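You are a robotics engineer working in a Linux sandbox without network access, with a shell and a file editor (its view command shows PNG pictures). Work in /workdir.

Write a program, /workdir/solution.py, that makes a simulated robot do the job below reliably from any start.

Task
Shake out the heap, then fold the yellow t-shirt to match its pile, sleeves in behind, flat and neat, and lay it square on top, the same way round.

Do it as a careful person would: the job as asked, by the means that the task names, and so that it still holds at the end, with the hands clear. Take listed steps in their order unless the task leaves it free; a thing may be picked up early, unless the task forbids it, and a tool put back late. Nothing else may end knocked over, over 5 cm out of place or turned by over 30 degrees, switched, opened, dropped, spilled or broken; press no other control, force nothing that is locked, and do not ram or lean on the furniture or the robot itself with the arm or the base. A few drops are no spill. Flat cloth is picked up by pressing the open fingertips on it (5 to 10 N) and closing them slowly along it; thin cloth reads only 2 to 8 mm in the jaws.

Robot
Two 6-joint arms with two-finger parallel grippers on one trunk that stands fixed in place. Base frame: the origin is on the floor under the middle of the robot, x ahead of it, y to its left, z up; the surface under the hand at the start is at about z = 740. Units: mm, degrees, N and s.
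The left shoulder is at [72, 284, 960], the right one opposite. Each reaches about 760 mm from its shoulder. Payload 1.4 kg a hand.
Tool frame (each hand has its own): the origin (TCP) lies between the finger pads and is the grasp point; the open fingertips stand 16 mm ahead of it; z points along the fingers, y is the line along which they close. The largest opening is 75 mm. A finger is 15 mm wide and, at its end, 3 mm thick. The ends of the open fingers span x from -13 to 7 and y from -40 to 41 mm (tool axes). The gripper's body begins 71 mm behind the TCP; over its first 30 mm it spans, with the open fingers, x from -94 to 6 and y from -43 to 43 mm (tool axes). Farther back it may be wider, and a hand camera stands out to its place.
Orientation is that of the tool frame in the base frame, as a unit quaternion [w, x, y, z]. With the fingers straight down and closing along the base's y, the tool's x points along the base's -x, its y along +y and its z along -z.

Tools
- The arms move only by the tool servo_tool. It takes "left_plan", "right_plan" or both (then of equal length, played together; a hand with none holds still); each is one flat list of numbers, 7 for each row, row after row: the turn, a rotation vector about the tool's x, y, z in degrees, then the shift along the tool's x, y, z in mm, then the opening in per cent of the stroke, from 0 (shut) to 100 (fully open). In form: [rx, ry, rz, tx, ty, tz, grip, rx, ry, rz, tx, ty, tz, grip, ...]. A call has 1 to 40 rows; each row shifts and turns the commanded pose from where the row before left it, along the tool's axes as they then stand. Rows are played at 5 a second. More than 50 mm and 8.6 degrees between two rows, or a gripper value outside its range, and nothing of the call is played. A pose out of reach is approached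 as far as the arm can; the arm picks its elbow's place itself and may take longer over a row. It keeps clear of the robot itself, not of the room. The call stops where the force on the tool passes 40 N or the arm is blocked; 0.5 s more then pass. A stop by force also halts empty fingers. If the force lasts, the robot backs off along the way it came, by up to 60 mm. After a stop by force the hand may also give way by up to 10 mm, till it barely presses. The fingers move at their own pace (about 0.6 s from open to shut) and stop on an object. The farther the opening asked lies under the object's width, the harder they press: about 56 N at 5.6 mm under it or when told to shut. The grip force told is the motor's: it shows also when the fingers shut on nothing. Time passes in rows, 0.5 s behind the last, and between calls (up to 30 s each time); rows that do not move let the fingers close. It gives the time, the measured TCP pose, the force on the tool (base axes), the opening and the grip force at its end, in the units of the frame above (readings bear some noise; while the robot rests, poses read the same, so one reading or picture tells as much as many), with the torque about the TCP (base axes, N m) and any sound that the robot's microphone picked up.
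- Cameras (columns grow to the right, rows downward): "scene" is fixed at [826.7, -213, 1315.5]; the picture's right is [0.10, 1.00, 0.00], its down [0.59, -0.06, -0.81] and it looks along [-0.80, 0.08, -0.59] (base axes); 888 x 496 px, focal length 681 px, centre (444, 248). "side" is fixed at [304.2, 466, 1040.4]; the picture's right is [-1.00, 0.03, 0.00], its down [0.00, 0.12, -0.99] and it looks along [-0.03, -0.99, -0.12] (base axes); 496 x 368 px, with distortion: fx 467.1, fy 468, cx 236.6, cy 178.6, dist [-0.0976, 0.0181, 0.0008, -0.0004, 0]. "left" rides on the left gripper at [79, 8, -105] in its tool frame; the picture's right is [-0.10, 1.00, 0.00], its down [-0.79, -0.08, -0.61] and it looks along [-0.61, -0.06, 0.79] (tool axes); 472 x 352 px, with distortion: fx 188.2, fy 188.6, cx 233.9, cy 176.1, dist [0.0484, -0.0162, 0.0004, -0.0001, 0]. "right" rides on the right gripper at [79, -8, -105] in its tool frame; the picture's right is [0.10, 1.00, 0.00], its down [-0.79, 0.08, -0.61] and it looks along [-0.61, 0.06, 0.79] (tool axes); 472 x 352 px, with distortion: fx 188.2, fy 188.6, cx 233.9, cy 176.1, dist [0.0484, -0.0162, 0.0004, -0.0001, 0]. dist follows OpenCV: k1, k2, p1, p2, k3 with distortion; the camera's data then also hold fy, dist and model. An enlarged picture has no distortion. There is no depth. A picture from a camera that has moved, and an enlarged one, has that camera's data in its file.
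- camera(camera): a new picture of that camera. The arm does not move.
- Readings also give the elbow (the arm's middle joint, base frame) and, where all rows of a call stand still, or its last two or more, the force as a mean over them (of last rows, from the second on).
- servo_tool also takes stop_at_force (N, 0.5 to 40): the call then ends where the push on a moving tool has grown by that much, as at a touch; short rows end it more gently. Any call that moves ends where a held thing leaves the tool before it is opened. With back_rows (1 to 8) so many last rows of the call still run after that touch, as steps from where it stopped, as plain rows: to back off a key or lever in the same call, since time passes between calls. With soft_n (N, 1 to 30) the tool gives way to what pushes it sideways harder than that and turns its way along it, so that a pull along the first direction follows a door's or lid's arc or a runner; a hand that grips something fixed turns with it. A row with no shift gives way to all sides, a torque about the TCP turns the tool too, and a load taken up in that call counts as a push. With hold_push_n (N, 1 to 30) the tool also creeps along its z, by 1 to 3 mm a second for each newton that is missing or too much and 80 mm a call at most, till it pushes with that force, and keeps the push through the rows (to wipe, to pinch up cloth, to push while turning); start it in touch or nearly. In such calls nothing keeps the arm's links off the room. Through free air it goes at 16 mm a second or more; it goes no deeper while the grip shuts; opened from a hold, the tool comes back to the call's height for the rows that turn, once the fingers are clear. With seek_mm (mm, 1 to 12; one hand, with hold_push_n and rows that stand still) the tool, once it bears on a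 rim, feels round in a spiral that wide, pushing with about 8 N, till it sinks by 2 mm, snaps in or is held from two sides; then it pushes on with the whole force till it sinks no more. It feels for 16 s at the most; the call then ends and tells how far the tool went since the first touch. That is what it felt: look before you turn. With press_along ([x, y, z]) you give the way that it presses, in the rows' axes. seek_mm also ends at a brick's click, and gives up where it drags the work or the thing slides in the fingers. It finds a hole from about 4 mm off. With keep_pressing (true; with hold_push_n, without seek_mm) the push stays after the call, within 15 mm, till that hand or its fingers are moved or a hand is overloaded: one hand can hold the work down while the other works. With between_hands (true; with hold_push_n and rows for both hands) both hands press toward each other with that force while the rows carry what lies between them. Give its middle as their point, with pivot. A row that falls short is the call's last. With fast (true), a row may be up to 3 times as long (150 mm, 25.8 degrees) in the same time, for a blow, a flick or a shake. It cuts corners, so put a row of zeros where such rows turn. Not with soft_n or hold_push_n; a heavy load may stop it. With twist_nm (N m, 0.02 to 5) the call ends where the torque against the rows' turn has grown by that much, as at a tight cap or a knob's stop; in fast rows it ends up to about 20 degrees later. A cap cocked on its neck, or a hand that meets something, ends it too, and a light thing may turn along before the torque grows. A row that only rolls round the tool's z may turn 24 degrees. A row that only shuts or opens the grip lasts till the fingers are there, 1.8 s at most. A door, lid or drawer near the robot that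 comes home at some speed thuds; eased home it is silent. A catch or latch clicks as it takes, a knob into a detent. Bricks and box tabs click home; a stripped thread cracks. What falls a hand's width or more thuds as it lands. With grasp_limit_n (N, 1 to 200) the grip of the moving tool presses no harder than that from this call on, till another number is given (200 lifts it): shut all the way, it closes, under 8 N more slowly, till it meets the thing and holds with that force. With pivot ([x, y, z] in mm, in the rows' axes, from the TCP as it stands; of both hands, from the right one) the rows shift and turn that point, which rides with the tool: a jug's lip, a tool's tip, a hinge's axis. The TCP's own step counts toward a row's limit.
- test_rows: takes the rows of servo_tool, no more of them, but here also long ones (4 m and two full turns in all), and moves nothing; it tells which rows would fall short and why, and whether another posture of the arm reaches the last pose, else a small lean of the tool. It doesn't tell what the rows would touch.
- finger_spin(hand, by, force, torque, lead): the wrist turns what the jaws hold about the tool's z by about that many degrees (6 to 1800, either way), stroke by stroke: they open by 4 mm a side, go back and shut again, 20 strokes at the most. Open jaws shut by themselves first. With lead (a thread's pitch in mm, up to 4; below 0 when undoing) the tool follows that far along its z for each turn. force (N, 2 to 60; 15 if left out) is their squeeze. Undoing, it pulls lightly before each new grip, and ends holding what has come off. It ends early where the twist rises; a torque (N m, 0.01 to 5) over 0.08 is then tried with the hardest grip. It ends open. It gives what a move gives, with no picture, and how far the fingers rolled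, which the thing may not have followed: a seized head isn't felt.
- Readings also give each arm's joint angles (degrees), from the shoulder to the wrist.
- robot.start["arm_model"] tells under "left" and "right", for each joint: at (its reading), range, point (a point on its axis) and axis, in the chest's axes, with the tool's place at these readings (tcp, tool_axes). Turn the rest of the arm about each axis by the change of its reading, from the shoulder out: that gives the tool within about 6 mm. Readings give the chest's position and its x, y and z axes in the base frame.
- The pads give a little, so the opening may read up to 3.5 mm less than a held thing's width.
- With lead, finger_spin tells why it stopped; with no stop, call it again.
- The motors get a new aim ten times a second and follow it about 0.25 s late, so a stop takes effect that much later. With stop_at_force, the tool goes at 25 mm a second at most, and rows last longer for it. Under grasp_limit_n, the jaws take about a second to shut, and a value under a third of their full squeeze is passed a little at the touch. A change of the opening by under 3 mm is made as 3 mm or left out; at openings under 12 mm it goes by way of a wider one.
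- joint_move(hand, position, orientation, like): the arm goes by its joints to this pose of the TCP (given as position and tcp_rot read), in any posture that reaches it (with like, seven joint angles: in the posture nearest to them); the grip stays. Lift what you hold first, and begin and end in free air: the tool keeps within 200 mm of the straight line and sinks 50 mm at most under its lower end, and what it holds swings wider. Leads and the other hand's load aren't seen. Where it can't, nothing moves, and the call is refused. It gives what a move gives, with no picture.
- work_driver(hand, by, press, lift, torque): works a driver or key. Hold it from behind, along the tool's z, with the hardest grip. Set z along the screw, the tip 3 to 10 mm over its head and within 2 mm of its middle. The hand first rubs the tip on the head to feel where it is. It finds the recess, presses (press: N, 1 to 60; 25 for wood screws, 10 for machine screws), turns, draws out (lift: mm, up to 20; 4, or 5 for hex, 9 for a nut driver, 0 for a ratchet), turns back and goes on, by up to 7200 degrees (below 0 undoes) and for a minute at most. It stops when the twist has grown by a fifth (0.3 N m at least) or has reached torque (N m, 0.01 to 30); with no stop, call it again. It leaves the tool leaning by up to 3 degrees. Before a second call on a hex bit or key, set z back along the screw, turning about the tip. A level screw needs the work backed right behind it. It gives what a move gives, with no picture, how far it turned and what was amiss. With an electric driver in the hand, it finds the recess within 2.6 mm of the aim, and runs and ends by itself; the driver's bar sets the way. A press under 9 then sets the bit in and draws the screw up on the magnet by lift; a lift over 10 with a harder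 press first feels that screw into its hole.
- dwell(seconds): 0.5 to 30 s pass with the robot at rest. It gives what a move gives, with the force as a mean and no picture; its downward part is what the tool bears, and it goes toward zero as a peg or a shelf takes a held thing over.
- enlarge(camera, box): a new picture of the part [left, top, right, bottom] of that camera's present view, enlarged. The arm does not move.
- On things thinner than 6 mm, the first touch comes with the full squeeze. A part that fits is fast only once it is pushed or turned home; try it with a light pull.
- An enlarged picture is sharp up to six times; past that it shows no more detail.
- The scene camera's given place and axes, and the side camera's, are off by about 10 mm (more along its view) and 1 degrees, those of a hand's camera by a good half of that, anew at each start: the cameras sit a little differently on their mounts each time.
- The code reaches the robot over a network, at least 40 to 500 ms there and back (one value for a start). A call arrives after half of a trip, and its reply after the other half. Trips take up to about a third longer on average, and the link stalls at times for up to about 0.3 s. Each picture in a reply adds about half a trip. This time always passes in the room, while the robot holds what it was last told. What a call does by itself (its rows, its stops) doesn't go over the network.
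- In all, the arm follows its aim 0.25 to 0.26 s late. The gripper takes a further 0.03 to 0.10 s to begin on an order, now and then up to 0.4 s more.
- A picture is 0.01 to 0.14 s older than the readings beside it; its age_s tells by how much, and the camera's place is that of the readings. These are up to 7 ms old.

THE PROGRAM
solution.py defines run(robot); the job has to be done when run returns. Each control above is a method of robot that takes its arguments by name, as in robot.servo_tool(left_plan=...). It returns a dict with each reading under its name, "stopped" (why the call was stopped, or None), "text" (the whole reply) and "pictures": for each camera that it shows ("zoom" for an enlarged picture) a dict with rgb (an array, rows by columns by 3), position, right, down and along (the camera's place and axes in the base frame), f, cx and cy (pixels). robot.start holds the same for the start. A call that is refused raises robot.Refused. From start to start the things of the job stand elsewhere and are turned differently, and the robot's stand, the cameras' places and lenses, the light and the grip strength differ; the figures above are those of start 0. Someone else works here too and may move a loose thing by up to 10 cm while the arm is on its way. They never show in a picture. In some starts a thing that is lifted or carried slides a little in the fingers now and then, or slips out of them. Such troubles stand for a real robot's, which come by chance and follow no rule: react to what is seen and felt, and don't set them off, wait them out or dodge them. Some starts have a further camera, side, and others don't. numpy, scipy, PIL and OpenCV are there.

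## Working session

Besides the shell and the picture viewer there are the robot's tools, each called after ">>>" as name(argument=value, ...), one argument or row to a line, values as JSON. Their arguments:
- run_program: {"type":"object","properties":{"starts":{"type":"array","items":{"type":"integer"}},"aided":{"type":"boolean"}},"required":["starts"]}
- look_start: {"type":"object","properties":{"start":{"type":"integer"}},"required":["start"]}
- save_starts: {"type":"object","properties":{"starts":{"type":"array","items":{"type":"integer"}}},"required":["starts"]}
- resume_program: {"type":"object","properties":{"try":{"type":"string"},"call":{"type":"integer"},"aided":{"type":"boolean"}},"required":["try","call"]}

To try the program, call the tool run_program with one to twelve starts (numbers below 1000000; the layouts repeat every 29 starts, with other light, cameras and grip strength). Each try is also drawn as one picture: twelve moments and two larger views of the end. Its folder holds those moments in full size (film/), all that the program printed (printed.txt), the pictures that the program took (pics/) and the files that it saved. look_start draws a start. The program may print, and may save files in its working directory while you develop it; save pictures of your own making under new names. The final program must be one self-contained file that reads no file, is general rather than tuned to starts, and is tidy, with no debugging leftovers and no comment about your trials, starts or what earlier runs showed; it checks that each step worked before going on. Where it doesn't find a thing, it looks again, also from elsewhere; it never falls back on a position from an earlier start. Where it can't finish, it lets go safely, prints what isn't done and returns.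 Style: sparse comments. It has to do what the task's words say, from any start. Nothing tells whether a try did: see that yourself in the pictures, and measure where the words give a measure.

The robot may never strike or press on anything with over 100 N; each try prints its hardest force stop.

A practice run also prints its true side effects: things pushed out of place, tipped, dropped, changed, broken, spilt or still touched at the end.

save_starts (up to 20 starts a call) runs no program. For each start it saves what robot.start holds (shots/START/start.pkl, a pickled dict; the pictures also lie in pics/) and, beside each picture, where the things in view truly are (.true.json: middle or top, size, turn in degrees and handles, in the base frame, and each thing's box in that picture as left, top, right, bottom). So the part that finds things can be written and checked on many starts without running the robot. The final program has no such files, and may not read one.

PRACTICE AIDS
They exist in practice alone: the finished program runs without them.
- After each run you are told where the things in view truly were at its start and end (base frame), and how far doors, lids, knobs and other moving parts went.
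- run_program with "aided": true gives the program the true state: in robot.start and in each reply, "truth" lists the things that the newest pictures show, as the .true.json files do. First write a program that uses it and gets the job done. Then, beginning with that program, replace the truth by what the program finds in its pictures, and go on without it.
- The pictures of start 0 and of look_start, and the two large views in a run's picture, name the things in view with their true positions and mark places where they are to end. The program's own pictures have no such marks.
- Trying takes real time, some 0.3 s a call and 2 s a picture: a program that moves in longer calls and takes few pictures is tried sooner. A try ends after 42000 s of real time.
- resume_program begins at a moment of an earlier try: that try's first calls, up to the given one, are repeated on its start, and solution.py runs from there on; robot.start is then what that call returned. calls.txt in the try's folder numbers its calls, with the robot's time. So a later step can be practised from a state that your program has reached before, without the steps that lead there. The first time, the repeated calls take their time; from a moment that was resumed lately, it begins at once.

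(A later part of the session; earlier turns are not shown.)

```bash
cd /workdir/dev && cat p_job.py
```

```text
# ---------------------------------------------------------------- pushing a stack

GYRATION = 77.0


def as_complex(xy):
    return xy[0] + 1j * xy[1]


def as_point(z):
    return np.stack([np.real(z), np.imag(z)], -1)


def pushed(middle, collar, size, side, lever, travel):
    """A stack pushed on one side, lever mm left of its middle: its middle and collar, and the finger's place and way (all complex)."""
    turn = -travel * lever / GYRATION ** 2
    facing = collar * 1j ** side
    middle = middle + travel * np.sinc(turn / 2 / np.pi) * facing * np.exp(1j * (turn / 2 - lever / 370))
    facing = facing * np.exp(1j * turn)
    return middle, collar * np.exp(1j * turn), middle + facing * (1j * lever - 8 - size[1 - side % 2] / 2), facing


def best_push(pile, goal, mm, degrees, margin):
    """The first of at most two pushes that bring the pile nearest to goal, or None if it is near enough."""
    pushes = np.array(list(itertools.product(range(4), range(-54, 55, 9), range(30, 230, 15)))).T

    def miss(middle, collar):
        return (abs(middle - as_complex(goal.middle)) / mm) ** 2 + (np.angle(collar / as_complex(goal.collar), deg=True) / degrees) ** 2

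    def outcomes(*place):
        cost = 0.7 + (pushes[2] / 250) ** 2
        for share in (0, 0.5, 1):
            middle, collar, finger, facing = pushed(*place, pile.size, *pushes[:2], share * pushes[2])
            out = finger - as_complex(BASE["right"])
            askew = abs(np.angle(facing / out, deg=True)) > np.interp(abs(out), [560, 700], [100, 45])
            cost = cost + 1e4 * (askew | (abs(out) > 718) | (share * sample(margin, as_point(middle)) < share * 58))
        return middle, collar, cost

    now = as_complex(pile.middle), as_complex(pile.collar)
    middle, collar, cost = outcomes(*now)
    allowed = np.nonzero(cost < 1e4)[0]
    *later, more = outcomes(middle[allowed, None], collar[allowed, None])
    totals = cost[allowed] + np.minimum(miss(middle, collar)[allowed], (more + miss(*later)).min(1))
    return pushes[:, allowed[totals.argmin()]] if len(allowed) and totals.min() < miss(*now) else None


# ---------------------------------------------------------------- the job

WIDTH, OVER = 170.0, 12.0


class Job(Hands):
    home = None

    def spot(self, along, inset):
        return self.along * along + self.into * (self.edge + inset)

    def learn_bench(self):
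        views = self.calibrate()
        self.note("views", "cal", views)
        top, raised = TopView(views), TopView(views, 30)
        surface = pieces(grown(grown(top.surely_table, -4), 4))[0]
        self.front = front_edge(surface)
        self.into, self.along, self.edge = self.front[:2], left_of(self.front[:2]), self.front[2]
        self.margin = -distances(inside(cv2.convexHull(outline(surface).astype(np.float32))[:, 0]))
        found = [m for m in pieces(raised.cloth, 9000) if (raised.yellow & m).sum() > 0.7 * m.sum()]
        if len(found) < 2:
            raise Failed("the heap and the pile were not both found")
        pile = max(found, key=lambda m: Box(m, self.into).fill + (raised.blue & m).sum() * 1e-3)
        heap = next(m for m in found if m is not pile)
        self.middle = GRID[heap].mean(0)
        clutter = ~top.table & (top.quality > 0.2) & (GRID @ self.into > self.edge + 50) & (GRID @ self.along < self.middle @ self.along)
        self.clutter = grown(grown(clutter & ~grown(heap, 45), -6), 6)
        self.home = self.pile = self.find(GRID[pile].mean(0), self.level)

    def find(self, xy, height, collar=None):
        """Measures a folded stack near xy, looking again from elsewhere if it is not well in view."""
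        for aside in (0, 0, 90, -180):
            xy = xy + aside * self.along
            try:
                views = self.inspect(xy)
                self.note("views", "find", views)
                box = measure(views, xy, height, collar)
            except Failed:
                continue
            self.note("box", box)
            if np.linalg.norm(box.middle - xy) < 50 and min(box.size) > 135:
                return box
            xy = box.middle
        raise Failed("the folded shirts are not to be seen")

    def map_shirt(self):
        top = TopView(self.views, 4)
        found = pieces(top.cloth & ~grown(self.clutter, 10) & ~grown(self.pile.mask, 14), 9000)
        if found:
            self.mask = min(found, key=lambda m: np.linalg.norm(GRID[m] - self.middle, axis=1).min())
            self.middle, self.print_up = GRID[self.mask].mean(0), (top.red & self.mask).sum() > 40
            self.cloth = GRID[self.mask & (GRID @ self.into > self.edge + 6)]
        return bool(found)

    def look_at_shirt(self, xy=None):
        self.middle = self.middle if xy is None else xy
        for xy in (self.middle, self.spot(60, 150), self.spot(250, 200)):
            self.views = self.survey(xy)
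            self.note("views", "shirt", self.views)
            if self.map_shirt():
                if self.mask.sum() * CELL ** 2 > 55000:
                    align(self.views, self.mask)
                    self.map_shirt()
                return self.note("checkpoint")
        raise Failed("the shirt is not to be seen")

    def release(self):
        """Puts down what the hands hold and clears them."""
        held = [h for h in BASE if self.grip[h] < 5 and self.holding(h)]
        if any(self.target(h)[0][2] > TABLE + 170 for h in held):
            self.take_line()
            rows = [self.line(self.spot(along, 180), height, self.into) for along, height in ((210, 330), (70, 100))]
            with suppress(Failed):
                self.go(speed=40, **self.both(rows))
        self.go(**{h: [(None, None, 60, 2)] for h in BASE})
        for clear in (lambda: self.rise(*BASE), self.clear_left, lambda: self.park("right"), self.clear_left):
            with suppress(Failed):
                clear()

    def attempt(self, step, *arguments):
        """Runs a step, and tells whether it went through; after a failure the hands are clear."""
        try:
            step(*arguments)
            return True
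        except Failed as failure:
            self.note("FAILED", failure)
            self.release()
            return False

    # -- the pile

    def draw_pile(self, goal, within):
        for _ in range(3):
            if np.linalg.norm(self.pile.middle - goal) < within:
                return
            self.attempt(self.draw, self.pile.middle, goal)
            self.pile = self.find(goal, self.level)

    def push_pile(self, goal, mm, degrees, height):
        for _ in range(5):
            push = best_push(self.pile, goal, mm, degrees, self.margin)
            if push is None:
                return
            place = as_complex(self.pile.middle), as_complex(self.pile.collar)
            middle, collar, finger, facing = (as_point(z) for z in pushed(*place, self.home.size, *push[:2], np.linspace(0, push[2], 8)))
            self.note("push", push, uv(middle[-1]), 45 - heading(collar[-1]))
            self.attempt(self.shunt, list(zip(finger, facing)))
            self.pile = self.find(middle[-1], height, collar[-3] if height > self.level else None)

    def make_room(self):
        """Pushes the pile along the table, as far as it can be fetched from, if it stands where the shirt has to lie."""
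        for shift in np.arange(350 - (GRID[self.pile.mask] @ self.along).min(), 35, -10):
            goal = self.pile.middle + shift * self.along
            if np.linalg.norm(goal - BASE["right"][:2]) < 730 and sample(self.margin, goal[None])[0] > 72:
                return self.push_pile(self.pile.moved(goal, 0), 26, 40, self.level)

    # -- shaking out

    def first_free(self, inset, width, room):
        """How far along the table a line across it keeps that much room to the other things."""
        for along in range(-140, 100, 10):
            if not sample(self.clutter, np.linspace(self.spot(along - room, inset), self.spot(along - room, inset + width), 40)).any():
                return along
        raise Failed("there is no room for the shirt")

    def lane(self, along, inset, angle, length):
        """The way of the held edge as the shirt is drawn out: between the pile and the other things, and within reach."""
        limit, across = (GRID[self.pile.mask] @ self.along).min() + 15, toward(heading(self.into) - angle)
        first = max(self.first_free(inset - 150, 380, 55 + 2.5 * angle), min(along, int(limit - length - 25)))
        for along, depth, spare in itertools.product(range(first, 90, 15), np.arange(inset, 120, -20), (65, 25)):
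            end, back = self.spot(along, depth), left_of(across)
            run = np.clip(limit - along, length + 25, length + spare)
            steps = (run, length + 50), (run - 12, length - 50), (length * 0.6, length * 0.42), (50, 28), (0, 6), (-10, 60)
            rows = [self.line(end + back * short, height, across) for short, height in steps]
            if all(lean_for("left", *row["left"][:2], self.front) is not None for row in rows[:-1]) and self.possible(**self.both(rows)):
                self.note("lane", uv(end), run, self.apart)
                return rows[:-1], end
        raise Failed("there is no room to lay the shirt out")

    def shake_and_lay(self, along, inset, angle, step):
        """Lifts what both hands hold, stretches and shakes it, and draws it out over the table, away from the pile."""
        across, length = toward(heading(self.into) - angle), HEM[1]
        self.take_line()
        now = {h: self.target(h)[0] for h in BASE}
        over = self.spot(230, min(inset + 20, 600 - self.edge))
        shift = np.r_[(over - (now["left"] + now["right"])[:2] / 2) * 0.3, 140]
        path = lambda *points: self.both([self.line(xy, height, across) for xy, height in points])
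        self.go(speed=55, **self.both([{h: (now[h] + shift, None, None) for h in BASE}, self.line(over, length + 40, across)]))
        self.stretch(over, length + 40, across, step)
        self.note("hung", *BASE)
        if not self.holding(*BASE):
            raise Failed("the shirt slipped out of the fingers")
        self.go(speed=140, turn=20, **path(*[(over, length + lift) for lift in (120, 25, 120, 25, 50)]))
        length = np.interp(self.apart, [300, 400], [length, length - 70])
        rows, end = self.lane(along, inset, angle, length)
        self.go(speed=25, **self.both(rows[:1]))
        self.go(speed=42, **self.both(rows[1:]))
        self.note("laid", *BASE)
        self.middle = end + left_of(across) * length / 2
        return across

    def take_ends(self, way, depth=23):
        left, right = extreme(self.cloth, -way, depth), extreme(self.cloth, way, depth)
        self.pinch(left=Grip(left, toward(radial("left", left) + 90), 0, 25), right=Grip(right, way, 0, 45, -40))

    def change_hands(self):
        """Swings the right hand's end of the laid shirt round the left hand's; then each hand takes what the other held."""
        pivot = self.spot(-30, 50)
        radius = min(self.apart - 25, (GRID[self.pile.mask] @ self.along).min() - 25)
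        arc = [at(pivot + radius * toward(heading(self.along) - angle), height) for angle, height in ((72, 60), (50, 110), (28, 90), (12, 40), (4, 8))]
        path = [(p, (10, 0, self.target("right")[1][2]), None) for p in arc]
        self.go(speed=30, left=[(at(pivot, 8), None, None)], right=path[:1])
        self.let_go(left=-0.5 * self.into)
        self.clear_left()
        self.go(speed=35, right=path[1:])
        self.let_go(right=-0.5 * self.into)
        self.look_at_shirt(self.spot(140, 150))
        self.take_ends(-self.along, 34)

    def open_heap(self, way, turn):
        """Shakes the shirt out by its two ends along way; with turn, once more with the ends in the other hands."""
        self.take_ends(way)
        lane = -70, np.clip(530 - self.edge, 125, 180), 3, 50
        self.shake_and_lay(*lane)
        if turn:
            self.change_hands()
            self.shake_and_lay(*lane)
        self.let_go(left=np.zeros(2), right=-0.4 * self.along)
        self.clear_left()

    def print_faces(self, way):
        red = np.vstack([v.on_plane(np.argwhere((classes(v)[..., 2] > 0.5) & v.clear)[:, ::-1], 25) for v in self.views]) - self.middle
        red = red[np.linalg.norm(red, axis=1) < 120]
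        return len(red) > 15 and np.median(red @ way) > 0

    def lay_by_end(self, down):
        """Takes the two corners at the end that down points to and lays the shirt again."""
        far = left_of(down) * np.sign(left_of(down) @ self.into)
        end = self.cloth[self.cloth @ down > (self.cloth @ down).max() - 130]
        near = from_rim(self.mask, from_rim(self.mask, extreme(end, down - far, 60), -far, 35), down, 18)
        self.pinch(left=Grip(near, down), right=Grip(extreme(end, down + far, 26), down + far, 11, 60, -20 * np.sign(down @ self.along)))
        across = self.shake_and_lay(-95, 190, 14, 20)
        self.let_go(left=-0.8 * unit(left_of(across) + 0.6 * across), right=-0.8 * left_of(across))
        self.clear_left()

    def lay_again(self, shape, tries):
        try:
            if self.mask.sum() < 0.38 * shape.area().sum():
                self.open_heap(unit(self.into - (1, 0, 3)[tries % 3] * self.along), not self.print_faces(-self.along))
            else:
                self.lay_by_end(shape.down if shape.misfit(POINTS[:, 1] > 230) < 9 else self.along)
        except OutOfReach:
            way = 70 * unit(self.spot(150, 100) - self.middle)
            self.slide(self.middle, self.middle + way, heading(way) + 90, 0)

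    def flatten(self):
        """Lays the shirt out until it lies flat on its face."""
        for tries in range(6):
            self.look_at_shirt()
            shape = fit_shirt(self.mask, heading(self.along))
            sleeves = min(self.half_width(shape, sign, 60, 170) for sign in (1, -1))
            self.note("fit", shape.misfit(PART != "sleeve"), sleeves, shape.misfit(POINTS[:, 1] > 230), self.mask.sum() / shape.area().sum(), self.print_up, uv(shape.neck), uv(shape.down * 100))
            if shape.misfit(PART != "sleeve") < 7 and sleeves > 165 and self.mask.sum() > 0.88 * shape.area().sum():
                if self.print_up == (shape.down @ self.along < 0):
                    raise Failed("wrong way round")
                if not self.print_up:
                    return shape
            self.attempt(self.lay_again, shape, tries)
        raise Failed("the shirt could not be laid out flat")

    # -- folding

    def half_width(self, shape, sign, top, bottom):
        """How far the cloth reaches out on one side, between two levels below the neck."""
        across, down = (shape.local(GRID[self.mask]) * [sign, 1]).T
        return np.percentile([across[abs(down - level) < 5].max(initial=0) for level in range(top, bottom, 10)], 70)

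    def fold_edge(self, shape, sign, xy, normal, line, arch, rise):
        """Takes the edge at xy and turns it over a line that far from the shirt's middle."""
        self.note("edge", uv(xy), shape.local(xy), line)
        self.pinch(right=Grip(xy, normal, 11, 35))
        across, down = shape.local(self.position("right")[:2] - self.shift["right"]) * [sign, 1]
        self.note("held at", across, down)
        self.turn_over(sign * shape.across, shape.place((sign * (2 * line - across), down - rise)) + self.shift["right"], arch)

    def drag(self, shape, way, turn, lead):
        """Slides the shirt by a point ahead of its middle and so far to one side that it also turns; gives its new place."""
        self.note("drag", uv(way), turn)
        before, length = self.middle, np.linalg.norm(way)
        per_mm = np.degrees(length / (135 ** 2 + lead ** 2))
        lever = np.clip(turn / per_mm, -90, 90) * abs(unit(way) @ shape.across)
        start = before + unit(way) * lead - left_of(unit(way)) * lever
        spin = rot(UP, lever * per_mm)[:2, :2]
        self.attempt(self.slide, start, before + way + spin @ (start - before), heading(shape.down), lever * per_mm)
        self.look_at_shirt(before + way)
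        return Shape(self.middle + spin @ (shape.neck - before), spin @ shape.down)

    def bring_to_front(self, shape, side):
        """Draws the shirt to the table's front edge, where both hands reach it; side is the one that still lies open."""
        limit = (GRID[self.pile.mask] @ self.along).min()
        least = self.first_free(20, 200, 30) + HEM[1] / 2
        goal = self.spot(np.clip(limit - 225, least, max(least + 45, 115)), 108)
        for _ in range(2):
            way = goal - shape.place((0, HEM[1] / 2))
            if np.linalg.norm(way) > 30:
                shape = refit(self.drag(shape, way, wrap(heading(-self.along) - heading(shape.down)), 70), self.mask, [side])
        return shape

    def fold_side(self, shape, sign, line, first):
        """Turns one side in: first the corner of the hem, then the sleeve, which takes the rest along."""
        corners = 0
        for _ in range(6):
            outward, local = sign * shape.across, shape.local(GRID[self.mask]) * [sign, 1]
            sleeve, skirt = (local[:, 0] > 135) & (local[:, 1] < 215), (local[:, 0] > 112) & (local[:, 1] > 320)
            overhang = self.edge + 14 - (GRID[self.mask][sleeve | skirt] @ self.into).min(initial=1e4)
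            self.note("side", sign, sleeve.sum(), skirt.sum(), overhang, [self.half_width(shape, sign, a, a + 60) for a in (50, 140, 230, 320)], uv(shape.neck), uv(shape.down * 100))
            if overhang > 0:
                shape = refit(self.drag(shape, (overhang + 18) * self.into, 0, 80), self.mask, [sign, -sign] if first else [sign])
                continue
            if skirt.sum() >= 40 and corners < 3:
                corner = extreme(GRID[self.mask][local[:, 1] > 280], outward + 0.8 * shape.down, 28)
                self.attempt(self.fold_edge, shape, sign, corner, unit(outward + 0.25 * shape.down), 84 - 7 * corners, 1.0, 18)
                corners += 1
            elif sleeve.sum() >= 60:
                normal = unit(outward - 0.17 * shape.down)
                self.attempt(self.fold_edge, shape, sign, extreme(GRID[self.mask][sleeve], normal, 28), normal, line, 0.8, 8)
            else:
                return shape
            self.look_at_shirt()
            shape = refit(shape, self.mask, [-sign]) if first else shape
        raise Failed("a side of the shirt would not stay folded")

    def fold_in_half(self, strip, neck):
        """Takes the strip by its shoulders and turns the collar end over onto the hem end."""
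        down, far = -strip.collar, strip.across * np.sign(strip.across @ self.into)
        levels = self.cloth @ down
        top, hem = np.percentile(levels, [0.2, 99])
        shoulders, skirt = (np.percentile(self.cloth[abs(levels - level) < 20] @ far, [2, 98]) for level in (top + 60, hem - 60))
        self.pinch(**{h: Grip(from_rim(self.mask, down * (top + 60) + far * side, -down, 14), -down, 11, 15, 30) for h, side in zip(BASE, shoulders + [18, -18])})
        pull = down * np.clip((self.spot(-5, 100) @ down - hem), -100, 0)
        held = {h: self.position(h)[:2] - self.shift[h] for h in BASE}
        goals = {h: xy + self.shift[h] + pull + down * (top + hem + OVER - 2 * xy @ down) + far * (skirt - shoulders).mean() for h, xy in held.items()}
        self.note("half", hem - top, shoulders, skirt, uv(pull), *[(round(xy @ down - top), round(xy @ far)) for xy in held.values()])
        self.turn_over_with_both(down, pull, goals)

    def fold(self):
        shape = self.flatten()
        far = np.sign(shape.across @ self.into)
        shape = self.bring_to_front(self.fold_side(shape, -far, WIDTH / 2, True), far)
        shape = self.fold_side(shape, far, np.clip(WIDTH - self.half_width(shape, -far, 60, 200), 76, 94), False)
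        self.note("box", Box(self.mask, -shape.down))
        return self.halve(shape)

    def halve(self, shape):
        for _ in range(3):
            strip = Box(self.mask, -shape.down)
            self.attempt(self.fold_in_half, strip, refit(shape, self.mask, []).neck)
            self.look_at_shirt(strip.middle - 90 * strip.collar)
            if Box(self.mask, strip.collar).size[1] < HEM[1] - 60:
                return self.find(self.middle, 22, -strip.collar)
        raise Failed("the shirt could not be folded in half")

    # -- stacking

    def draw_onto(self, pack, pile):
        """Takes the folded shirt by the ends of its fold and draws it up over the pile's collar edge, low so that it stays shut."""
        self.mask, self.cloth = pack.mask, GRID[pack.mask]
        pack = pack.moved(pack.place(0, max(0, 192 - pack.size[1]) / 2), 0)
        near = pack.across * np.sign(pack.across @ -self.into)
        out = {"left": near, "right": -near}
        self.pinch(**{h: Grip(extreme(self.cloth, out[h] - pack.collar, 30) - 4 * out[h], 0.15 * out[h] - pack.collar, 10, 20) for h in BASE})
        local = {h: np.array([pack.across, pack.collar]) @ (self.position(h)[:2] - self.shift[h] + 5 * out[h] - pack.middle) for h in BASE}
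        self.note("held at", local["left"], local["right"])
        rows, travel = [], np.linalg.norm(pile.middle - pack.middle)
        for short, height in ((travel - 12, 10), (215, 50), (160, 66), (110, 80), (60, 90), (25, 66), (5, 32), (-4, 14)):
            box = pack.between(pile, min(1.0, (travel - short) / (travel - 100)))
            box.middle = box.middle + (short - (box.middle - pile.middle) @ pile.collar) * pile.collar
            rows.append(self.pair({h: at(box.place(*local[h]) + self.shift[h], self.level + height) for h in BASE}, pack.turn_to(box)))
        self.go(speed=24, **self.both(rows))
        self.note("laid", *BASE)
        self.note("snap")
        self.let_go(**{h: unit(0.4 * out[h] - pile.collar) for h in BASE})
        self.clear_left()

    def stack(self, pack):
        """Both hands are needed to move the folded shirt, so the pile is brought to where both reach."""
        self.pile = self.find(self.pile.middle, self.level)
        beside = pack.middle - 240 * pack.collar
        beside += self.into * max(0, self.edge + 100 - beside @ self.into)
        self.draw_pile(self.spot(beside @ self.along + 45, 105), 45)
        self.push_pile(pack.moved(beside + 100 * (self.along + self.into), 0), 130, 12, self.level)
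        self.draw_pile(beside, 28)
        self.note("checkpoint")
        self.draw_onto(self.find(pack.middle, 22, pack.collar), self.pile)
        self.pile = self.find(self.pile.middle, self.level + 14)
        self.note("checkpoint")
        self.push_pile(self.home, 22, 14, self.level + 14)
```

```bash
cd /workdir/dev && cat p_see.py
```

```text
# ---------------------------------------------------------------- seeing

CELL = 2.0
ORIGIN = np.array([-40.0, -880.0])
GRID = ORIGIN + CELL * np.stack(np.meshgrid(np.arange(540), np.arange(560), indexing="ij"), -1)


def chroma(rgb):
    logs = np.log(cv2.GaussianBlur(rgb.astype(np.float32), (0, 0), 0.8) + 4)
    return logs[..., :2] - logs[..., 1:]


def table_colour(views, clear):
    tints = np.vstack([chroma(v.rgb)[clear][::7] for v in views])
    colour = np.median(tints[tints[:, 0] < np.percentile(tints[:, 0], 20)], axis=0)
    for _ in range(4):
        colour = tints[np.linalg.norm(tints - colour, axis=1) < 0.06].mean(0)
    return colour


def classes(view):
    """Per pixel, from 0 to 1: yellow cloth, bare table, red print, blue print."""
    a, b = np.moveaxis(chroma(view.rgb) - view.colour, -1, 0)
    soft = lambda x: np.clip(0.5 + x / 0.08, 0, 1)
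    yellow = soft(np.minimum.reduce([a - 0.19, b - 0.05, 0.32 + 0.6 * b - a]))
    table = soft(np.minimum(0.15 - a, b + 0.12))
    return np.dstack([yellow, table, soft(a - 0.62 - 0.7 * np.maximum(b, 0)), soft(np.minimum(-0.27 - b, 0.45 - a))]).astype(np.float32)


def disc(mm):
    size = 2 * int(mm / CELL) + 1
    return cv2.getStructuringElement(cv2.MORPH_ELLIPSE, (size, size))


def grown(mask, mm):
    return (cv2.dilate if mm > 0 else cv2.erode)(mask.astype(np.uint8), disc(abs(mm))) > 0


def pieces(mask, least=1500.0):
    labels, count = ndimage.label(mask)
    areas = np.bincount(labels.ravel())[1:] * CELL ** 2
    return [labels == k + 1 for k in np.argsort(-areas) if areas[k] >= least]


def sample(field, points):
    cells = np.moveaxis((np.asarray(points, float) - ORIGIN) / CELL, -1, 0)
    return ndimage.map_coordinates(field.astype(np.float32), cells.reshape(2, -1), order=1, mode="nearest").reshape(cells.shape[1:])


def outline(mask):
    contours, _ = cv2.findContours(mask.astype(np.uint8), cv2.RETR_EXTERNAL, cv2.CHAIN_APPROX_NONE)
    return ORIGIN + CELL * max(contours, key=len)[:, 0, ::-1]


def inside(polygon):
    cells = ((np.asarray(polygon) - ORIGIN) / CELL)[:, ::-1]
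    return cv2.fillPoly(np.zeros(GRID.shape[:2], np.uint8), [np.round(cells * 8).astype(np.int32)], 1, shift=3) > 0


class TopView:
    """The views drawn onto a level plane. Cloth is what no good view sees as bare table."""

    def __init__(self, views, height=3.0):
        plane = np.dstack([GRID, np.full(GRID.shape[:2], TABLE + height)]).astype(np.float32)
        layers, steep = [], []
        for v in views:
            u, w = np.moveaxis(v.project(plane).astype(np.float32), -1, 0)
            layers.append(cv2.remap(np.dstack([classes(v), v.rgb]), u, w, cv2.INTER_LINEAR))
            ray = plane - v.p
            span = np.linalg.norm(ray, axis=-1)
            steep.append(cv2.remap(v.clear.astype(np.uint8), u, w, cv2.INTER_NEAREST) * (ray[..., 2] / span) ** 2 * 400 / span)
        layers, steep = np.array(layers), np.array(steep, np.float32)
        weight = (steep / (steep.max(0) + 1e-6)) ** 8
        blend = np.einsum("vij,vijc->ijc", weight, layers) / (weight.sum(0)[..., None] + 1e-6)
        self.quality = steep.max(0)
        self.rgb = blend[..., 4:]
        good = steep > 0.3 * self.quality
        self.table = np.max(layers[..., 1] * good, axis=0) > 0.5
        self.surely_table = np.sum((layers[..., 1] > 0.5) * good, axis=0) > 0.8 * good.sum(0)
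        self.yellow, self.red, self.blue = (blend[..., k] > 0.5 for k in (0, 2, 3))
        body = grown(grown((self.yellow | self.blue | self.red) & ~self.table, -3), 3)
        self.cloth = ndimage.binary_fill_holes(grown(grown(body, 6), -6)) & ~self.table


def patch(view, xy, reach, height):
    """The square of a level plane around xy as a view shows it (1 for cloth, -1 for table, else 0), and its points."""
    points = ORIGIN + CELL * (np.stack(np.mgrid[-reach:reach + 1, -reach:reach + 1], -1) + np.round((xy - ORIGIN) / CELL))
    u, w = np.moveaxis(view.project(np.dstack([points, np.full(points.shape[:2], TABLE + height)])).astype(np.float32), -1, 0)
    kinds = classes(view)
    lit = view.rgb.max(2) > 0.25 * np.percentile(view.rgb, 90)
    return cv2.remap((kinds[..., 0] - kinds[..., 1]) * lit, u, w, cv2.INTER_LINEAR), points


def best_shift(score, cost):
    search = len(score) // 2
    shifts = CELL * np.stack(np.mgrid[-search:search + 1, -search:search + 1], -1)
    best = np.unravel_index(np.argmax(score - (shifts ** 2).sum(-1) * cost), score.shape)
    return shifts[best], score[best]


def misplacement(view, mask, xy, height=3.0):
    """How far the cloth near xy, as a close view shows it, lies from where it was mapped, and how well the two then agree."""
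    seen, points = patch(view, xy, 39, height)
    seen = seen[11:-11, 11:-11]
    shift, score = best_shift(cv2.matchTemplate(2 * sample(mask, points) - 1, seen, cv2.TM_CCORR) / (np.abs(seen).sum() + 50), 1e-4)
    return -shift, score


def align(views, mask):
    """Shifts a row of views so that each shows the edges of the flat cloth where its neighbour does."""
    layers, shifts = [], [np.zeros(2)]
    for v in views:
        seen, points = patch(v, GRID[mask].mean(0), 150, 3)
        layers.append(seen * (np.linalg.norm(points - v.p[:2], axis=-1) < v.p[2] - TABLE))
    near = sample(grown(mask, 24), points)
    for first, second in zip(layers, layers[1:]):
        weight = near * abs(second) * grown(grown(abs(first) > 0.5, 8), -28)
        score = -cv2.matchTemplate(first, second[10:-10, 10:-10], cv2.TM_SQDIFF, mask=weight[10:-10, 10:-10])
        shifts.append(shifts[-1] + best_shift(score, 0.4)[0])
    for v, shift in zip(views, shifts - np.mean(shifts, axis=0)):
        v.p = v.p + np.r_[shift, 0]


def to_rim(mask, xy, way):
    steps = np.arange(0, 100, 1.0)
    return steps[np.r_[sample(mask, xy + np.outer(steps[:-1], way)) < 0.5, True].argmax()]


def from_rim(mask, xy, way, depth):
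    return xy + way * (to_rim(mask, xy, way) - depth)


def extreme(points, direction, depth=23.0):
    """The middle of the cloth that lies farthest along a direction."""
    reach = points @ unit(direction)
    tip = points[reach.argmax()]
    return points[(reach > reach.max() - depth) & (np.linalg.norm(points - tip, axis=1) < 100)].mean(0)


def distances(mask):
    """Signed distance to the mask's edge, positive outside."""
    inner, outer = (cv2.distanceTransform(m.astype(np.uint8), cv2.DIST_L2, 5) for m in (mask, ~mask))
    return CELL * np.where(mask, 0.5 - inner, outer - 0.5)


# Half the outline of a flat t-shirt: across from its middle, and down from beside the neck.
HALF = np.array([(0, 15), (30, 12), (48, 0), (125, 38), (230, 100), (176, 168), (145, 152), (145, 390), (0, 390)], float)
EDGES = ("neck", "neck", "shoulder", "sleeve", "sleeve", "sleeve", "side", "hem")
HEM = HALF[7]
TRACE = [(name, sign, p * [sign, 1]) for sign in (1, -1) for name, a, b in zip(EDGES, HALF, HALF[1:])
         for p in np.linspace(a, b, int(np.linalg.norm(b - a) / 12) + 1, endpoint=False)]
PART, SIDE, POINTS = (np.array(column) for column in zip(*TRACE))


class Shape:
    """A flat t-shirt's place on the table."""

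    def __init__(self, neck, down):
        self.neck, self.down, self.across = np.asarray(neck, float), unit(down), left_of(unit(down))

    def place(self, points):
        return self.neck + np.asarray(points, float) @ [self.across, self.down]

    def local(self, points):
        return (points - self.neck) @ np.transpose([self.across, self.down])

    def misfit(self, points):
        return np.minimum(np.abs(self.off[points]), 20).sum() / max(1, points.sum())

    def area(self):
        return inside(self.place(np.vstack([HALF, HALF[::-1] * [-1, 1]])))


def fit_shirt(mask, axis):
    """The flat t-shirt, lying roughly along that heading, whose outline follows the mask best."""
    field, middle = distances(mask), np.array([0.0, 190.0])
    weight = np.where(PART == "sleeve", 0.5, 1.0)
    centres = GRID[mask].mean(0) + np.mgrid[-72:73:12, -72:73:12].reshape(2, -1).T

    def cost(centres, angle, limit):
        shape = Shape((0, 0), toward(angle))
        off = np.abs(sample(field, centres[:, None] + shape.place(POINTS - middle)))
        return np.minimum(off, limit) @ weight / weight.sum()

    angles = axis + np.r_[-36:37:6, 144:217:6]
    coarse = np.array([cost(centres, angle, 30) for angle in angles])
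    starts = np.argsort(coarse.min(1))[:6]
    best = min((minimize(lambda x: cost(x[None, :2], x[2], 20)[0], x, method="Nelder-Mead",
                         options=dict(initial_simplex=x + np.vstack([np.zeros(3), np.diag([6, 6, 3])]), xatol=0.3, fatol=0.02))
                for x in (np.r_[centres[coarse[k].argmin()], angles[k]] for k in starts)), key=lambda r: r.fun)
    shape = Shape(best.x[:2] - toward(best.x[2]) * middle[1], toward(best.x[2]))
    shape.off = sample(field, shape.place(POINTS))
    return shape


def refit(shape, mask, sides):
    """The shape followed by its neck, its hem and the sides that still lie open."""
    field, points = distances(mask), POINTS[(abs(POINTS[:, 0]) < 66) | np.isin(SIDE, sides)]
    weight = np.where(points[:, 1] < 20, 4, 1)
    moved = lambda x: Shape(shape.neck + x[:2], toward(heading(shape.down) + x[2]))
    best = minimize(lambda x: np.minimum(np.abs(sample(field, moved(x).place(points))), 20) @ weight / weight.sum(), np.zeros(3), method="Nelder-Mead",
                    options=dict(initial_simplex=np.vstack([np.zeros(3), np.diag([8, 8, 3])]), xatol=0.3, fatol=0.02))
    return moved(best.x)


def front_edge(surface):
    """The table's edge that faces the robot, as a unit normal into the table and its distance."""
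    rim = outline(surface)
    best = 0
    for angle in np.arange(-80, 80, 0.5):
        into = toward(angle)
        facing = rim[(sample(surface, rim + 25 * into) > 0.5) & (sample(surface, rim - 25 * into) < 0.5)]
        counts = np.convolve(np.histogram(facing @ into, np.arange(150, 600, 2))[0], np.ones(4), "same")
        if counts.max() > best:
            best, points = counts.max(), facing[np.abs(facing @ into - 150 - 2 * counts.argmax()) < 6]
    normal = np.linalg.svd(points - points.mean(0), full_matrices=False)[2][1]
    normal *= np.sign(normal @ points[0])
    return np.r_[normal, np.mean(points @ normal)]


class Box:
    """A folded shirt's outline: its middle, the way its collar points, its width and its length."""

    def __init__(self, mask, collar):
        rim = outline(mask)
        angle = cv2.minAreaRect(rim.astype(np.float32))[2]
        self.collar = toward(heading(collar) + wrap(angle - heading(collar), 90))
        self.across = left_of(self.collar)
        low, high = np.percentile(rim @ np.transpose([self.across, self.collar]), [6, 94], axis=0)
        self.middle = (low + high) / 2 @ [self.across, self.collar]
        self.size = high - low
        self.fill = mask.sum() * CELL ** 2 / np.prod(self.size)

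    def place(self, across, along):
        return self.middle + across * self.across + along * self.collar

    def moved(self, middle, turn):
        box = copy.copy(self)
        box.middle, box.collar = middle, toward(heading(self.collar) + turn)
        box.across = left_of(box.collar)
        return box

    def turn_to(self, other):
        return wrap(heading(other.collar) - heading(self.collar))

    def between(self, other, k):
        return self.moved(self.middle + k * (other.middle - self.middle), k * self.turn_to(other))


def nearest(masks, xy):
    if not masks:
        raise Failed("no yellow cloth is to be seen")
    return min(masks, key=lambda m: np.linalg.norm(GRID[m].mean(0) - xy))


def measure(views, near, height, collar=None):
    """The outline of a flat stack of cloth: what covers both the table and the plane of its top."""
    low, top = TopView(views, 0.2 * height), TopView(views, 0.8 * height)
    mask = nearest(pieces(grown(grown(low.cloth & top.cloth, -8), 8), 12000), near)
    red, blue = (GRID[layer & mask] for layer in (top.red, top.blue))
    if collar is None:
        if min(len(red), len(blue)) < 20:
            raise Failed("the print on the pile is not to be seen")
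        collar = left_of(np.linalg.svd(blue - blue.mean(0), full_matrices=False)[2][0])
        collar *= np.sign(collar @ (red.mean(0) - blue.mean(0)))
    box = Box(mask, collar)
    box.mask, box.red = mask, red
    return box
```

```bash
cd /workdir/dev && cat t_gap.py dv.py e63.py e65.py mk.py ed.py all.sh; cat fake.py
```

```text
from ld import *
import re,collections
D=pickle.load(open('/workdir/runs/060_start0/gaps.pkl','rb'))
ok,bad=[],[]
for fine,t in D:
    m=re.findall(r'\(row (\d+): the arm would meet the (other arm|robot)',t)
    if 'short' in t and not m: continue
    n=min([int(a) for a,b in m],default=len(fine)+1)
    P=[{h:s[h][0] for h in BASE} for s in fine]
    ok+=P[max(0,n-3):n-1]+P[1:max(1,n-3):5]
    if m and dict(m)[str(n)]=='other arm': bad.append(P[n-1])
print(len(ok),len(bad))
print('old gap: bad',np.percentile([gap(p) for p in bad],[0,10,50,90,100]),'ok',np.percentile([gap(p) for p in ok],[0,2,10,50]))
pickle.dump((ok,bad),open('/tmp/okbad.pkl','wb'))
def joints(hand,p,R):
    q=inverse(hand,p,R)[0]; M=rot(UP,q[0]); J=[BASE[hand]-70*UP,BASE[hand]+20*M[:,0]]
    for a,l in zip(q[1:4],LINKS): M=M@rot(Y,a); J.append(J[-1]+M@l)
    J=np.array(J); return np.linspace(J[:-1],J[1:],7).reshape(-1,3)
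allp=ok+bad; y=np.r_[np.ones(len(ok)),-np.ones(len(bad))]
A={h:np.array([joints(h,*p[h]) for p in allp]) for h in BASE}
P={h:np.array([p[h][0] for p in allp]) for h in BASE}; RR={h:np.array([p[h][1] for p in allp]) for h in BASE}
S0=np.array([[-41,0,-140,42],[-41,0,-106,45],[-75,0,-90,30],[-20,30,-85,25],[0,0,-46,20],[0,0,-10,14],[82,0,-121,15],[30,0,-125,10]],float)
def gaps(x):
    S=x[1:].reshape(-1,4); S=np.vstack([S,S*[1,-1,1,1]])
    pts={h:np.concatenate([A[h],P[h][:,None]+np.einsum('nij,kj->nki',RR[h],S[:,:3])],1) for h in BASE}
    r=np.r_[np.full(A['left'].shape[1],x[0]),S[:,3]]
    a,b=pts.values()
    d=np.sqrt(np.maximum((a*a).sum(-1)[:,:,None]+(b*b).sum(-1)[:,None]-2*a@b.transpose(0,2,1),1))
    d=d-r[:,None]-r
    return d.reshape(len(d),-1)
x0=np.r_[42,S0.ravel()]
r=least_squares(lambda x:np.r_[np.maximum(0,2-y*gaps(x).min(1)),(x-x0)*.25],x0,loss='soft_l1',f_scale=4,max_nfev=25)
print(r.x[0]); print(r.x[1:].reshape(-1,4)); G=gaps(r.x); g=G.min(1)
print('bad',np.percentile(g[y<0],[0,10,50,90,97,100]),'ok',np.percentile(g[y>0],[0,2,10,50]))
n=int(G.shape[1]**.5); print(collections.Counter((int(k//n-28),int(k%n-28)) for k in G.argmin(1)[y<0]).most_common(20))


# ================================================================ dev only
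import pickle, time, base64, zlib, os
np.set_printoptions(precision=0, suppress=True, linewidth=200)
LATER = 0
LOG = open("log.txt", "w", buffering=1)
T0 = time.time()


def say(*a):
    print(*a, file=LOG)


def tab(u, v, z):
    return np.array([(u + v) / 2 ** .5, (u - v) / 2 ** .5, z])


def uv(p):
    p = np.array(p, float)
    return np.r_[(p[0] + p[1]) / 2 ** .5, (p[0] - p[1]) / 2 ** .5, p[2:]]


STAND = {s: (0, 0) for s in range(29)}
for ss, d in [((6, 16, 26, 27), (0, 50)), ((1, 8, 28), (50, 0)), ((2, 10), (-50, 50)), ((5,), (-50, 100)), ((19, 21), (-100, 50))]:
    for s in ss:
        STAND[s] = d


class Proxy:
    def __init__(self, robot, count=0):
        self.r, self.n, self.start, self.Refused = robot, count, robot.start, robot.Refused
        self.t = robot.start["time"]
        self.truth = {}
        self.piles = None
        self.both = []
        self.take(robot.start)

    def take(self, r):
        piles = [t for t in r.get("truth", []) if "folded" in t["name"]]
        if piles:
            self.piles = max(piles, key=lambda t: t["centre"][2])
            self.both = piles
        for t in r.get("truth", []):
            self.truth[t["name"]] = t

    @property
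    def shirt(self):
        return self.truth.get("yellow t-shirt")

    def __getattr__(self, name):
        f = getattr(self.r, name)

        def call(**kw):
            t0 = time.time()
            r = f(**kw)
            self.n += 1
            self.take(r)
            if "time" in r:
                self.t = r["time"]
            for l in r.get("text", "").split("\n"):
                if "out of reach" in l or "leant" in l:
                    say("   !! call", self.n, l[:170])
            if r.get("stopped"):
                say("   !! call", self.n, name, "stopped:", r["stopped"])
            return r
        return call


def show(g, tag, *hands):
    for h in hands or ["right"]:
        say("%-8s #%d t=%.1f %s" % (tag, g.robot.n, g.robot.t, h[0]), "uv", uv(g.position(h)), "err", uv(g.reading(h)[0] - g.command[h][0]),
            "F", uv(g.force(h)), "open", g.opening(h), "st", g.target(h)[1])


def show_truth(g, tag):
    t = g.robot.shirt
    if t:
        say("==", tag, "#%d" % g.robot.n, "t=%.0f" % g.robot.t, "top", t.get("top_z"), "open", t.get("lies_open"))


def dump(g, tag, views, **more):
    pickle.dump(dict(views=[v.__dict__ for v in views], truth=g.robot.truth, pile=g.robot.piles, cal={h: c.__dict__ for h, c in g.cal.items()}, **more),
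                open("v%03d_%s.pkl" % (g.robot.n, tag), "wb"))


def packed(v):
    return ("@" + type(v).__name__, v.__dict__) if isinstance(v, (Box, Shape)) else v


def unpacked(v):
    if isinstance(v, tuple) and v and isinstance(v[0], str) and v[0].startswith("@"):
        o = object.__new__(globals()[v[0][1:]])
        o.__dict__.update(v[1])
        return o
    return v


def checkpoint(g, **more):
    state = {k: packed(v) for k, v in g.__dict__.items() if k not in ("robot", "last", "cal", "views")}
    data = dict(n=g.robot.n, start=g.robot.number, rig=state, cal={h: c.__dict__ for h, c in g.cal.items()}, truth=g.robot.truth, piles=g.robot.piles,
                last={k: v for k, v in g.last.items() if k not in ("pictures", "arm_model")}, more={k: packed(v) for k, v in more.items()})
    data = pickle.dumps(data)
    if not FAKE:
        open("c%03d.pkl" % g.robot.n, "wb").write(zlib.compress(data))


def begin(robot):
    if RESUME is None:
        p = Proxy(robot)
        p.number = which(robot)
        return Job(p), {}
    c = pickle.loads(zlib.decompress(base64.b64decode(RESUME)))
    p = Proxy(robot, c["n"])
    p.number = c["start"]
    p.truth = {**c["truth"], **p.truth}
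    p.piles = p.piles or c["piles"]
    p.start = c["last"]
    g = Job(p)
    g.__dict__.update({k: unpacked(v) for k, v in c["rig"].items()})
    for h in g.cal:
        g.cal[h].__dict__.update(c["cal"][h])
    return g, {k: unpacked(v) for k, v in c["more"].items()}


def which(robot):
    table = {0: [270.4, -22.9, 985.1, 264.1, -293.0, 982.9], 1: [272.0, -12.9, 985.1, 293.8, -356.4, 983.1], 2: [269.3, -33.0, 985.1, 318.3, -431.6, 983.5], 3: [302.5, 302.1, 981.9, 263.9, -291.6, 982.4], 4: [271.3, -16.7, 985.3, 262.5, -293.9, 982.7], 5: [305.7, 297.9, 982.8, 280.9, -393.2, 983.1], 6: [269.6, -38.9, 985.6, 261.9, -296.2, 983.0], 7: [272.3, -7.2, 985.1, 242.2, -308.6, 1024.0], 8: [271.4, 11.7, 984.9, 280.1, -277.0, 1032.7], 9: [271.4, 1.0, 985.1, 264.3, -290.9, 982.4], 10: [270.7, -20.7, 985.3, 301.9, -360.0, 983.1], 11: [302.8, 299.7, 982.5, 289.8, -335.6, 983.4], 12: [270.1, -32.7, 985.9, 332.1, -344.9, 984.2], 13: [305.6, 301.1, 982.8, 261.7, -361.6, 982.5], 14: [271.6, -1.0, 984.9, 238.6, -362.8, 982.5], 15: [269.9, -14.0, 984.9, 268.6, -288.4, 1009.7], 16: [271.8, -19.9, 985.8, 253.1, -300.3, 1007.7], 17: [271.5, -20.0, 985.6, 266.0, -383.9, 982.8], 18: [272.0, -2.7, 985.1, 249.2, -304.0, 982.5], 19: [274.4, -46.9, 985.1, 323.9, -392.4, 983.3], 20: [271.8, -31.2, 985.5, 328.2, -380.2, 983.2], 21: [305.8, 297.9, 983.9, 331.4, -370.6, 983.3], 22: [271.6, -0.5, 984.9, 245.4, -373.8, 982.6], 23: [269.1, -39.0, 985.7, 280.1, -357.4, 982.8], 24: [272.4, -19.5, 985.5, 270.3, -323.3, 982.4], 25: [305.5, 300.0, 982.4, 279.1, -435.8, 982.9], 26: [270.7, -21.7, 986.0, 247.5, -304.4, 982.6], 27: [270.0, -33.1, 985.9, 244.1, -372.9, 1005.3], 28: [273.0, -19.0, 985.2, 301.4, -407.8, 983.2]}
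    key = np.array(robot.start["left_position"] + robot.start["right_position"])
    return min(table, key=lambda s: np.linalg.norm(key - table[s]))


FAKE = os.getcwd().startswith("/tmp/fake")


def T(u, v):
    return tab(u, v, 0)[:2]


def H(du, dv):
    return heading(T(du, dv))


def note(g, tag, *what):
    if tag == "views":
        if not FAKE:
            dump(g, what[0], what[1])
        t = g.robot.shirt or {}
        say("==", what[0], "#%d t=%.0f real %.0f" % (g.robot.n, g.robot.t, time.time() - T0), "top", t.get("top_z"), "open", t.get("lies_open"),
            *[(*uv(t["centre"][:2]).round().astype(int).tolist(), round((-45 - t["yaw"]) % 360)) for t in g.robot.both if what[0] == "find"])
    elif tag == "snap":
        if not FAKE:
            g.robot.camera(camera="scene")
    elif tag == "checkpoint":
        checkpoint(g)
    elif tag == "box":
        b = what[0]
        say("    box", uv(b.middle), "theta %.0f" % ((45 - heading(b.collar)) % 360), b.size, "fill %.2f" % b.fill)
    elif what and all(isinstance(w, str) and w in BASE for w in what):
        show(g, tag, *what)
    else:
        say("   ", tag, *[np.round(w, 2) if isinstance(w, (float, np.floating)) else np.array(w) if isinstance(w, list) else w for w in what])


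Hands.note = note


def run(robot):
    g, _ = begin(robot)
    try:
        g.learn_bench()
        g.make_room()
        g.stack(g.fold())
    except Failed as failure:
        say("GAVE UP", failure)
        g.release()
    say("END", g.robot.t, "home", uv(g.home.middle), "pile", uv(g.pile.middle), g.home.turn_to(g.pile))


def run(robot):
    g, _ = begin(robot)
    try:
        strip = Box(g.mask, g.along)
        g.halve(Shape(strip.place(0, 190), -strip.collar))
    except Failed as failure:
        say("GAVE UP", failure)
import sys,base64
# mk.py experiment.py [checkpoint.pkl]
parts=[open('/workdir/dev/'+f).read() for f in ('p_geo.py','p_rig.py','p_see.py','p_hands.py','p_job.py','dv.py')]
res='RESUME = None\n' if len(sys.argv)<3 or sys.argv[2]=='-' else 'RESUME = "%s"\n'%base64.b64encode(open(sys.argv[2],'rb').read()).decode()
extra=''.join(a+'\n' for a in sys.argv[3:])
open('/workdir/solution.py','w').write(''.join(parts)+'\n'+res+extra+open('/workdir/dev/'+sys.argv[1]).read())
compile(open('/workdir/solution.py').read(),'s','exec')
def sub(f,a,b):
    s=open(f).read()
    assert s.count(a)==1,(f,a,s.count(a))
    open(f,'w').write(s.replace(a,b))
def cut(f,a,b,new):
    s=open(f).read(); i=s.index(a); j=s.index(b,i) if b else len(s)
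    open(f,'w').write(s[:i]+new+s[j:])
G,R,S,H,J='p_geo.py','p_rig.py','p_see.py','p_hands.py','p_job.py'
#!/bin/bash
cd /workdir/dev; for s in ${@:-$(seq 0 28)}; do echo $s; done | xargs -P2 -I{} sh -c 'python3 fake.py {} 2>&1 | tail -2 | cut -c1-230'
# kinematic dry run of solution.py: catches coding errors and unreachable rows
import sys,pickle,os,numpy as np,importlib.util,glob,json
D='/tmp/fake'+sys.argv[1]; os.makedirs(D,exist_ok=True); os.chdir(D)
spec=importlib.util.spec_from_file_location('sol','/workdir/solution.py'); S=importlib.util.module_from_spec(spec); spec.loader.exec_module(S)
from scipy.spatial.transform import Rotation as Rot
class Refused(Exception): pass
class Fake:
    Refused=Refused
    def __init__(s,n):
        s.start=pickle.load(open('/workdir/shots/%d/start.pkl'%n,'rb'))
        th={}
        for f in glob.glob('/workdir/shots/%d/pics/*.true.json'%n):
            for t in json.load(open(f))['things']: th[t['name']+str(t['centre'])]=t
        s.start['truth']=list(th.values())
        s.t=s.start['time']; s.pose={}; s.grip={}
        for h in('left','right'):
            w,x,y,z=s.start[h+'_tcp_rot']; s.pose[h]=(np.array(s.start[h+'_position'],float),Rot.from_quat([x,y,z,w]).as_matrix()); s.grip[h]=100
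        W.setup(n,s.start['truth'])
    def reply(s):
        r=dict(time=s.t,stopped=None,text='',truth=s.start['truth'])
        for h,(p,R) in s.pose.items():
            r[h+'_position']=list(p+[0,0,max(0,W.floor(p+R@S.TCP_TO_TIP)-(p+R@S.TCP_TO_TIP)[2])]); r[h+'_tcp_rot']=list(np.roll(Rot.from_matrix(R).as_quat(),1)); r[h+'_ft_force']=[0,0,max(0,756-p[2])]; r[h+'_opening']=max(3,s.grip[h]*.75)
        if W.limit:
            a,b=[np.array(r[h+'_position'])+s.pose[h][1]@S.TCP_TO_TIP for h in S.BASE]; over=max(0,np.linalg.norm(b-a)-W.limit)/2*S.unit(b-a)
            r['left_position']=list(r['left_position']+over); r['right_position']=list(r['right_position']-over)
        return r
    def servo_tool(s,fast=False,**kw):
        for h in s.pose:
            if h+'_plan' in kw:
                rows=np.array(kw[h+'_plan']).reshape(-1,7); assert len(rows)<=40
                p,R=s.pose[h]
                for r in rows:
                    assert np.linalg.norm(r[:3])<(25.8 if fast else 8.6) and np.linalg.norm(r[3:6])<(150 if fast else 50) and 0<=r[6]<=100,r
                    p=p+R@r[3:6]; R=R@Rot.from_rotvec(np.radians(r[:3])).as_matrix()
                    if S.slack(h,p+R@S.TCP_TO_TIP,R)<-2: print('unreachable',h,p,S.inverse(h,p,R))
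                s.pose[h]=p,R; s.grip[h]=r[6]
        s.t+=len(rows)*.2+.6
        return s.reply()
    def joint_move(s,**kw): return s.reply()
    def test_rows(s,**kw): return dict(text='every row is in reach')
    def dwell(s,seconds): s.t+=seconds; return s.reply()
    def camera(s,camera):
        pic=dict(s.start['pictures'][camera])
        if camera in s.pose:
            p,R=s.pose[camera]; place,axes=S.nominal_mount(camera); A=R@axes
            pic.update(position=p+R@(place+S.TCP_TO_TIP),right=A[:,0],down=A[:,1],along=A[:,2]); pic['rgb']=W.render(pic,camera)
        return dict(pictures={camera:pic},truth=s.start['truth'])
    def enlarge(s,camera,box):
        r=s.camera(camera); return dict(pictures={'zoom':r['pictures'][camera]})

class World:
    limit=0
    def setup(w,n,truth):
        w.du,w.dv=S.STAND[n]; w.A=n in (0,6,7,9,10,11,14,15,16,18,19,21,22,23,25,26,27)
        t=max([t for t in truth if 'folded' in t['name']] or [pickle.load(open('/workdir/dev/piles.pkl','rb')).get(n) or dict(centre=[*S.T(470,600),770],yaw=-135)],key=lambda t:t['centre'][2])
        w.pile=S.Shape(t['centre'][:2],S.toward(t['yaw']+90))
        w.state='heap'; w.shape=S.Shape(S.T(112+w.du,455+w.dv),(1,0)); w.cut=[230,230]; w.cor=[0,0]; w.up=False
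    def floor(w,p):
        return 772 if (abs(w.pile.local(p[:2]))<(62,78)).all() else 742
    def render(w,pic,hand):
        v=S.View(pic,hand); h,wd=352,472
        px=np.mgrid[0:h:2,0:wd:2][::-1].reshape(2,-1).T+.5
        P=v.on_plane(px,0); u,vv=(P[:,0]+P[:,1])/2**.5-w.du,(P[:,0]-P[:,1])/2**.5-w.dv
        im=np.tile([170,130,100],(len(P),1)); im[vv>870]=200
        im[(vv>350)&(vv<870)&(u<610)&(u>-450)]=(105,138,123)
        im[(np.hypot(u+190,vv-470)<35)|((u<-170)&(vv>530)&(vv<830))]=(170,130,100)
        Y=(200,190,130)
        def flower(x,y):
            im[np.hypot(x,y)<19]=(210,70,50); im[np.hypot(abs(x)-36,y-10)<13]=(110,105,170)
        x,y=w.shape.local(v.on_plane(px,4)).T
        if w.state=='heap':
            im[np.hypot(x,y)<85]=Y
            if not w.A: im[np.hypot(x+40,y+40)<12]=(210,70,50)
        elif w.state=='long': im[np.hypot(x*3,y)<190]=Y
        elif w.state=='pack':
            im[(abs(x)<90)&(y>0)&(y<195)]=Y; flower(x,y-80)
        elif w.state in('flat','flop'):
            m=S.sample(w.shape.area(),v.on_plane(px,4))>.5
            m&=(x<w.cut[0])&(-x<w.cut[1])&(x<140+w.cor[0]*(170-y)+(y<170)*99)&(-x<140+w.cor[1]*(170-y)+(y<170)*99)
            if w.state=='flop': m&=y>110
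            im[m]=Y
            if w.up: flower(x,y-135)
        for z in (0,20,41):
            x,y=w.pile.local(v.on_plane(px,z)).T; im[(abs(x)<80)&(abs(y)<95)]=Y
        flower(x,15-y)
        return S.cv2.resize(im.reshape(h//2,wd//2,3).astype(np.uint8),(wd,h))
W=World()
def after(name,f,before=None):
    old=getattr(S.Job,name)
    def new(g,*a,**k):
        if before: before(g,*a)
        r=old(g,*a,**k); f(g,r,*a); return r
    setattr(S.Job,name,new)
def lane(g,r,*a): W.lane=(r[1]+S.left_of(S.toward(S.heading(g.into)-a[2])),r[1])
def laid(g,r,*a):
    start,end=W.lane; way=S.unit(end-start); W.limit=0
    if W.state=='heap': W.state,W.up,W.shape='flop',W.A,S.Shape(end+way*110,-way)
    else: W.state,W.up,W.shape='flat',False,S.Shape(end-way*378,way)
def hold(g,*a): W.limit=420 if W.state=='heap' else 262
def cut(g,r,shape,sign,xy,*a):
    k=int(sign*shape.across@W.shape.across<0)
    if shape.local(xy)[1]>250: W.cor[k]=.27
    else: W.cut[k]=90
def twisted(g,r,*a): W.A=False
def slid(g,r,start,goal,closing,turn,*a):
    R=S.rot(S.UP,turn)[:2,:2]
    W.shape=S.Shape(goal+R@(W.shape.neck-start),R@W.shape.down)
def halved(g,r,*a): W.state,W.shape='pack',S.Shape(W.shape.place((0,390)),-W.shape.down)
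def drawn(g,r,start,goal,*a): W.pile=S.Shape(W.pile.neck+goal-start,W.pile.down)
def onto(g,r,*a): W.state='gone'
def shunted(g,r,points):
    z,c,_,_=S.pushed(S.as_complex(W.pile.neck),S.as_complex(W.pile.down),(160,190),*W.push); W.pile=S.Shape(S.as_point(z),S.as_point(c))
oldbest=S.best_push
def best(pile,*a):
    W.push=oldbest(pile,*a); return W.push
S.best_push=best
for n,f in dict(lane=lane,fold_edge=cut,slide=slid,fold_in_half=halved,draw=drawn,draw_onto=onto,shunt=shunted).items(): after(n,f)
after('shake_and_lay',laid,hold)
def swap(g,*a): W.A=False; W.state='long'; W.shape=S.Shape(g.spot(150,70),g.along)
def swapped(g,*a): W.state='heap'
after('change_hands',swapped,swap)
def _cal(c,v):
    for k in c.values(): k.clear=np.ones((352,472),bool); k.colour=np.log(np.array([109/142,142/127.]))
    for w in v: c[w.hand].correct(w)
    return 0.0
S.calibrate=_cal
f=Fake(int(sys.argv[1])); S.run(f)
L=open('log.txt').read().split('\n')
print('start',sys.argv[1],[l.strip() for l in L if 'FAILED' in l or 'GAVE' in l or 'END' in l], 'pushes',sum(' push ' in l for l in L),'slides',sum('slid ' in l for l in L))
```

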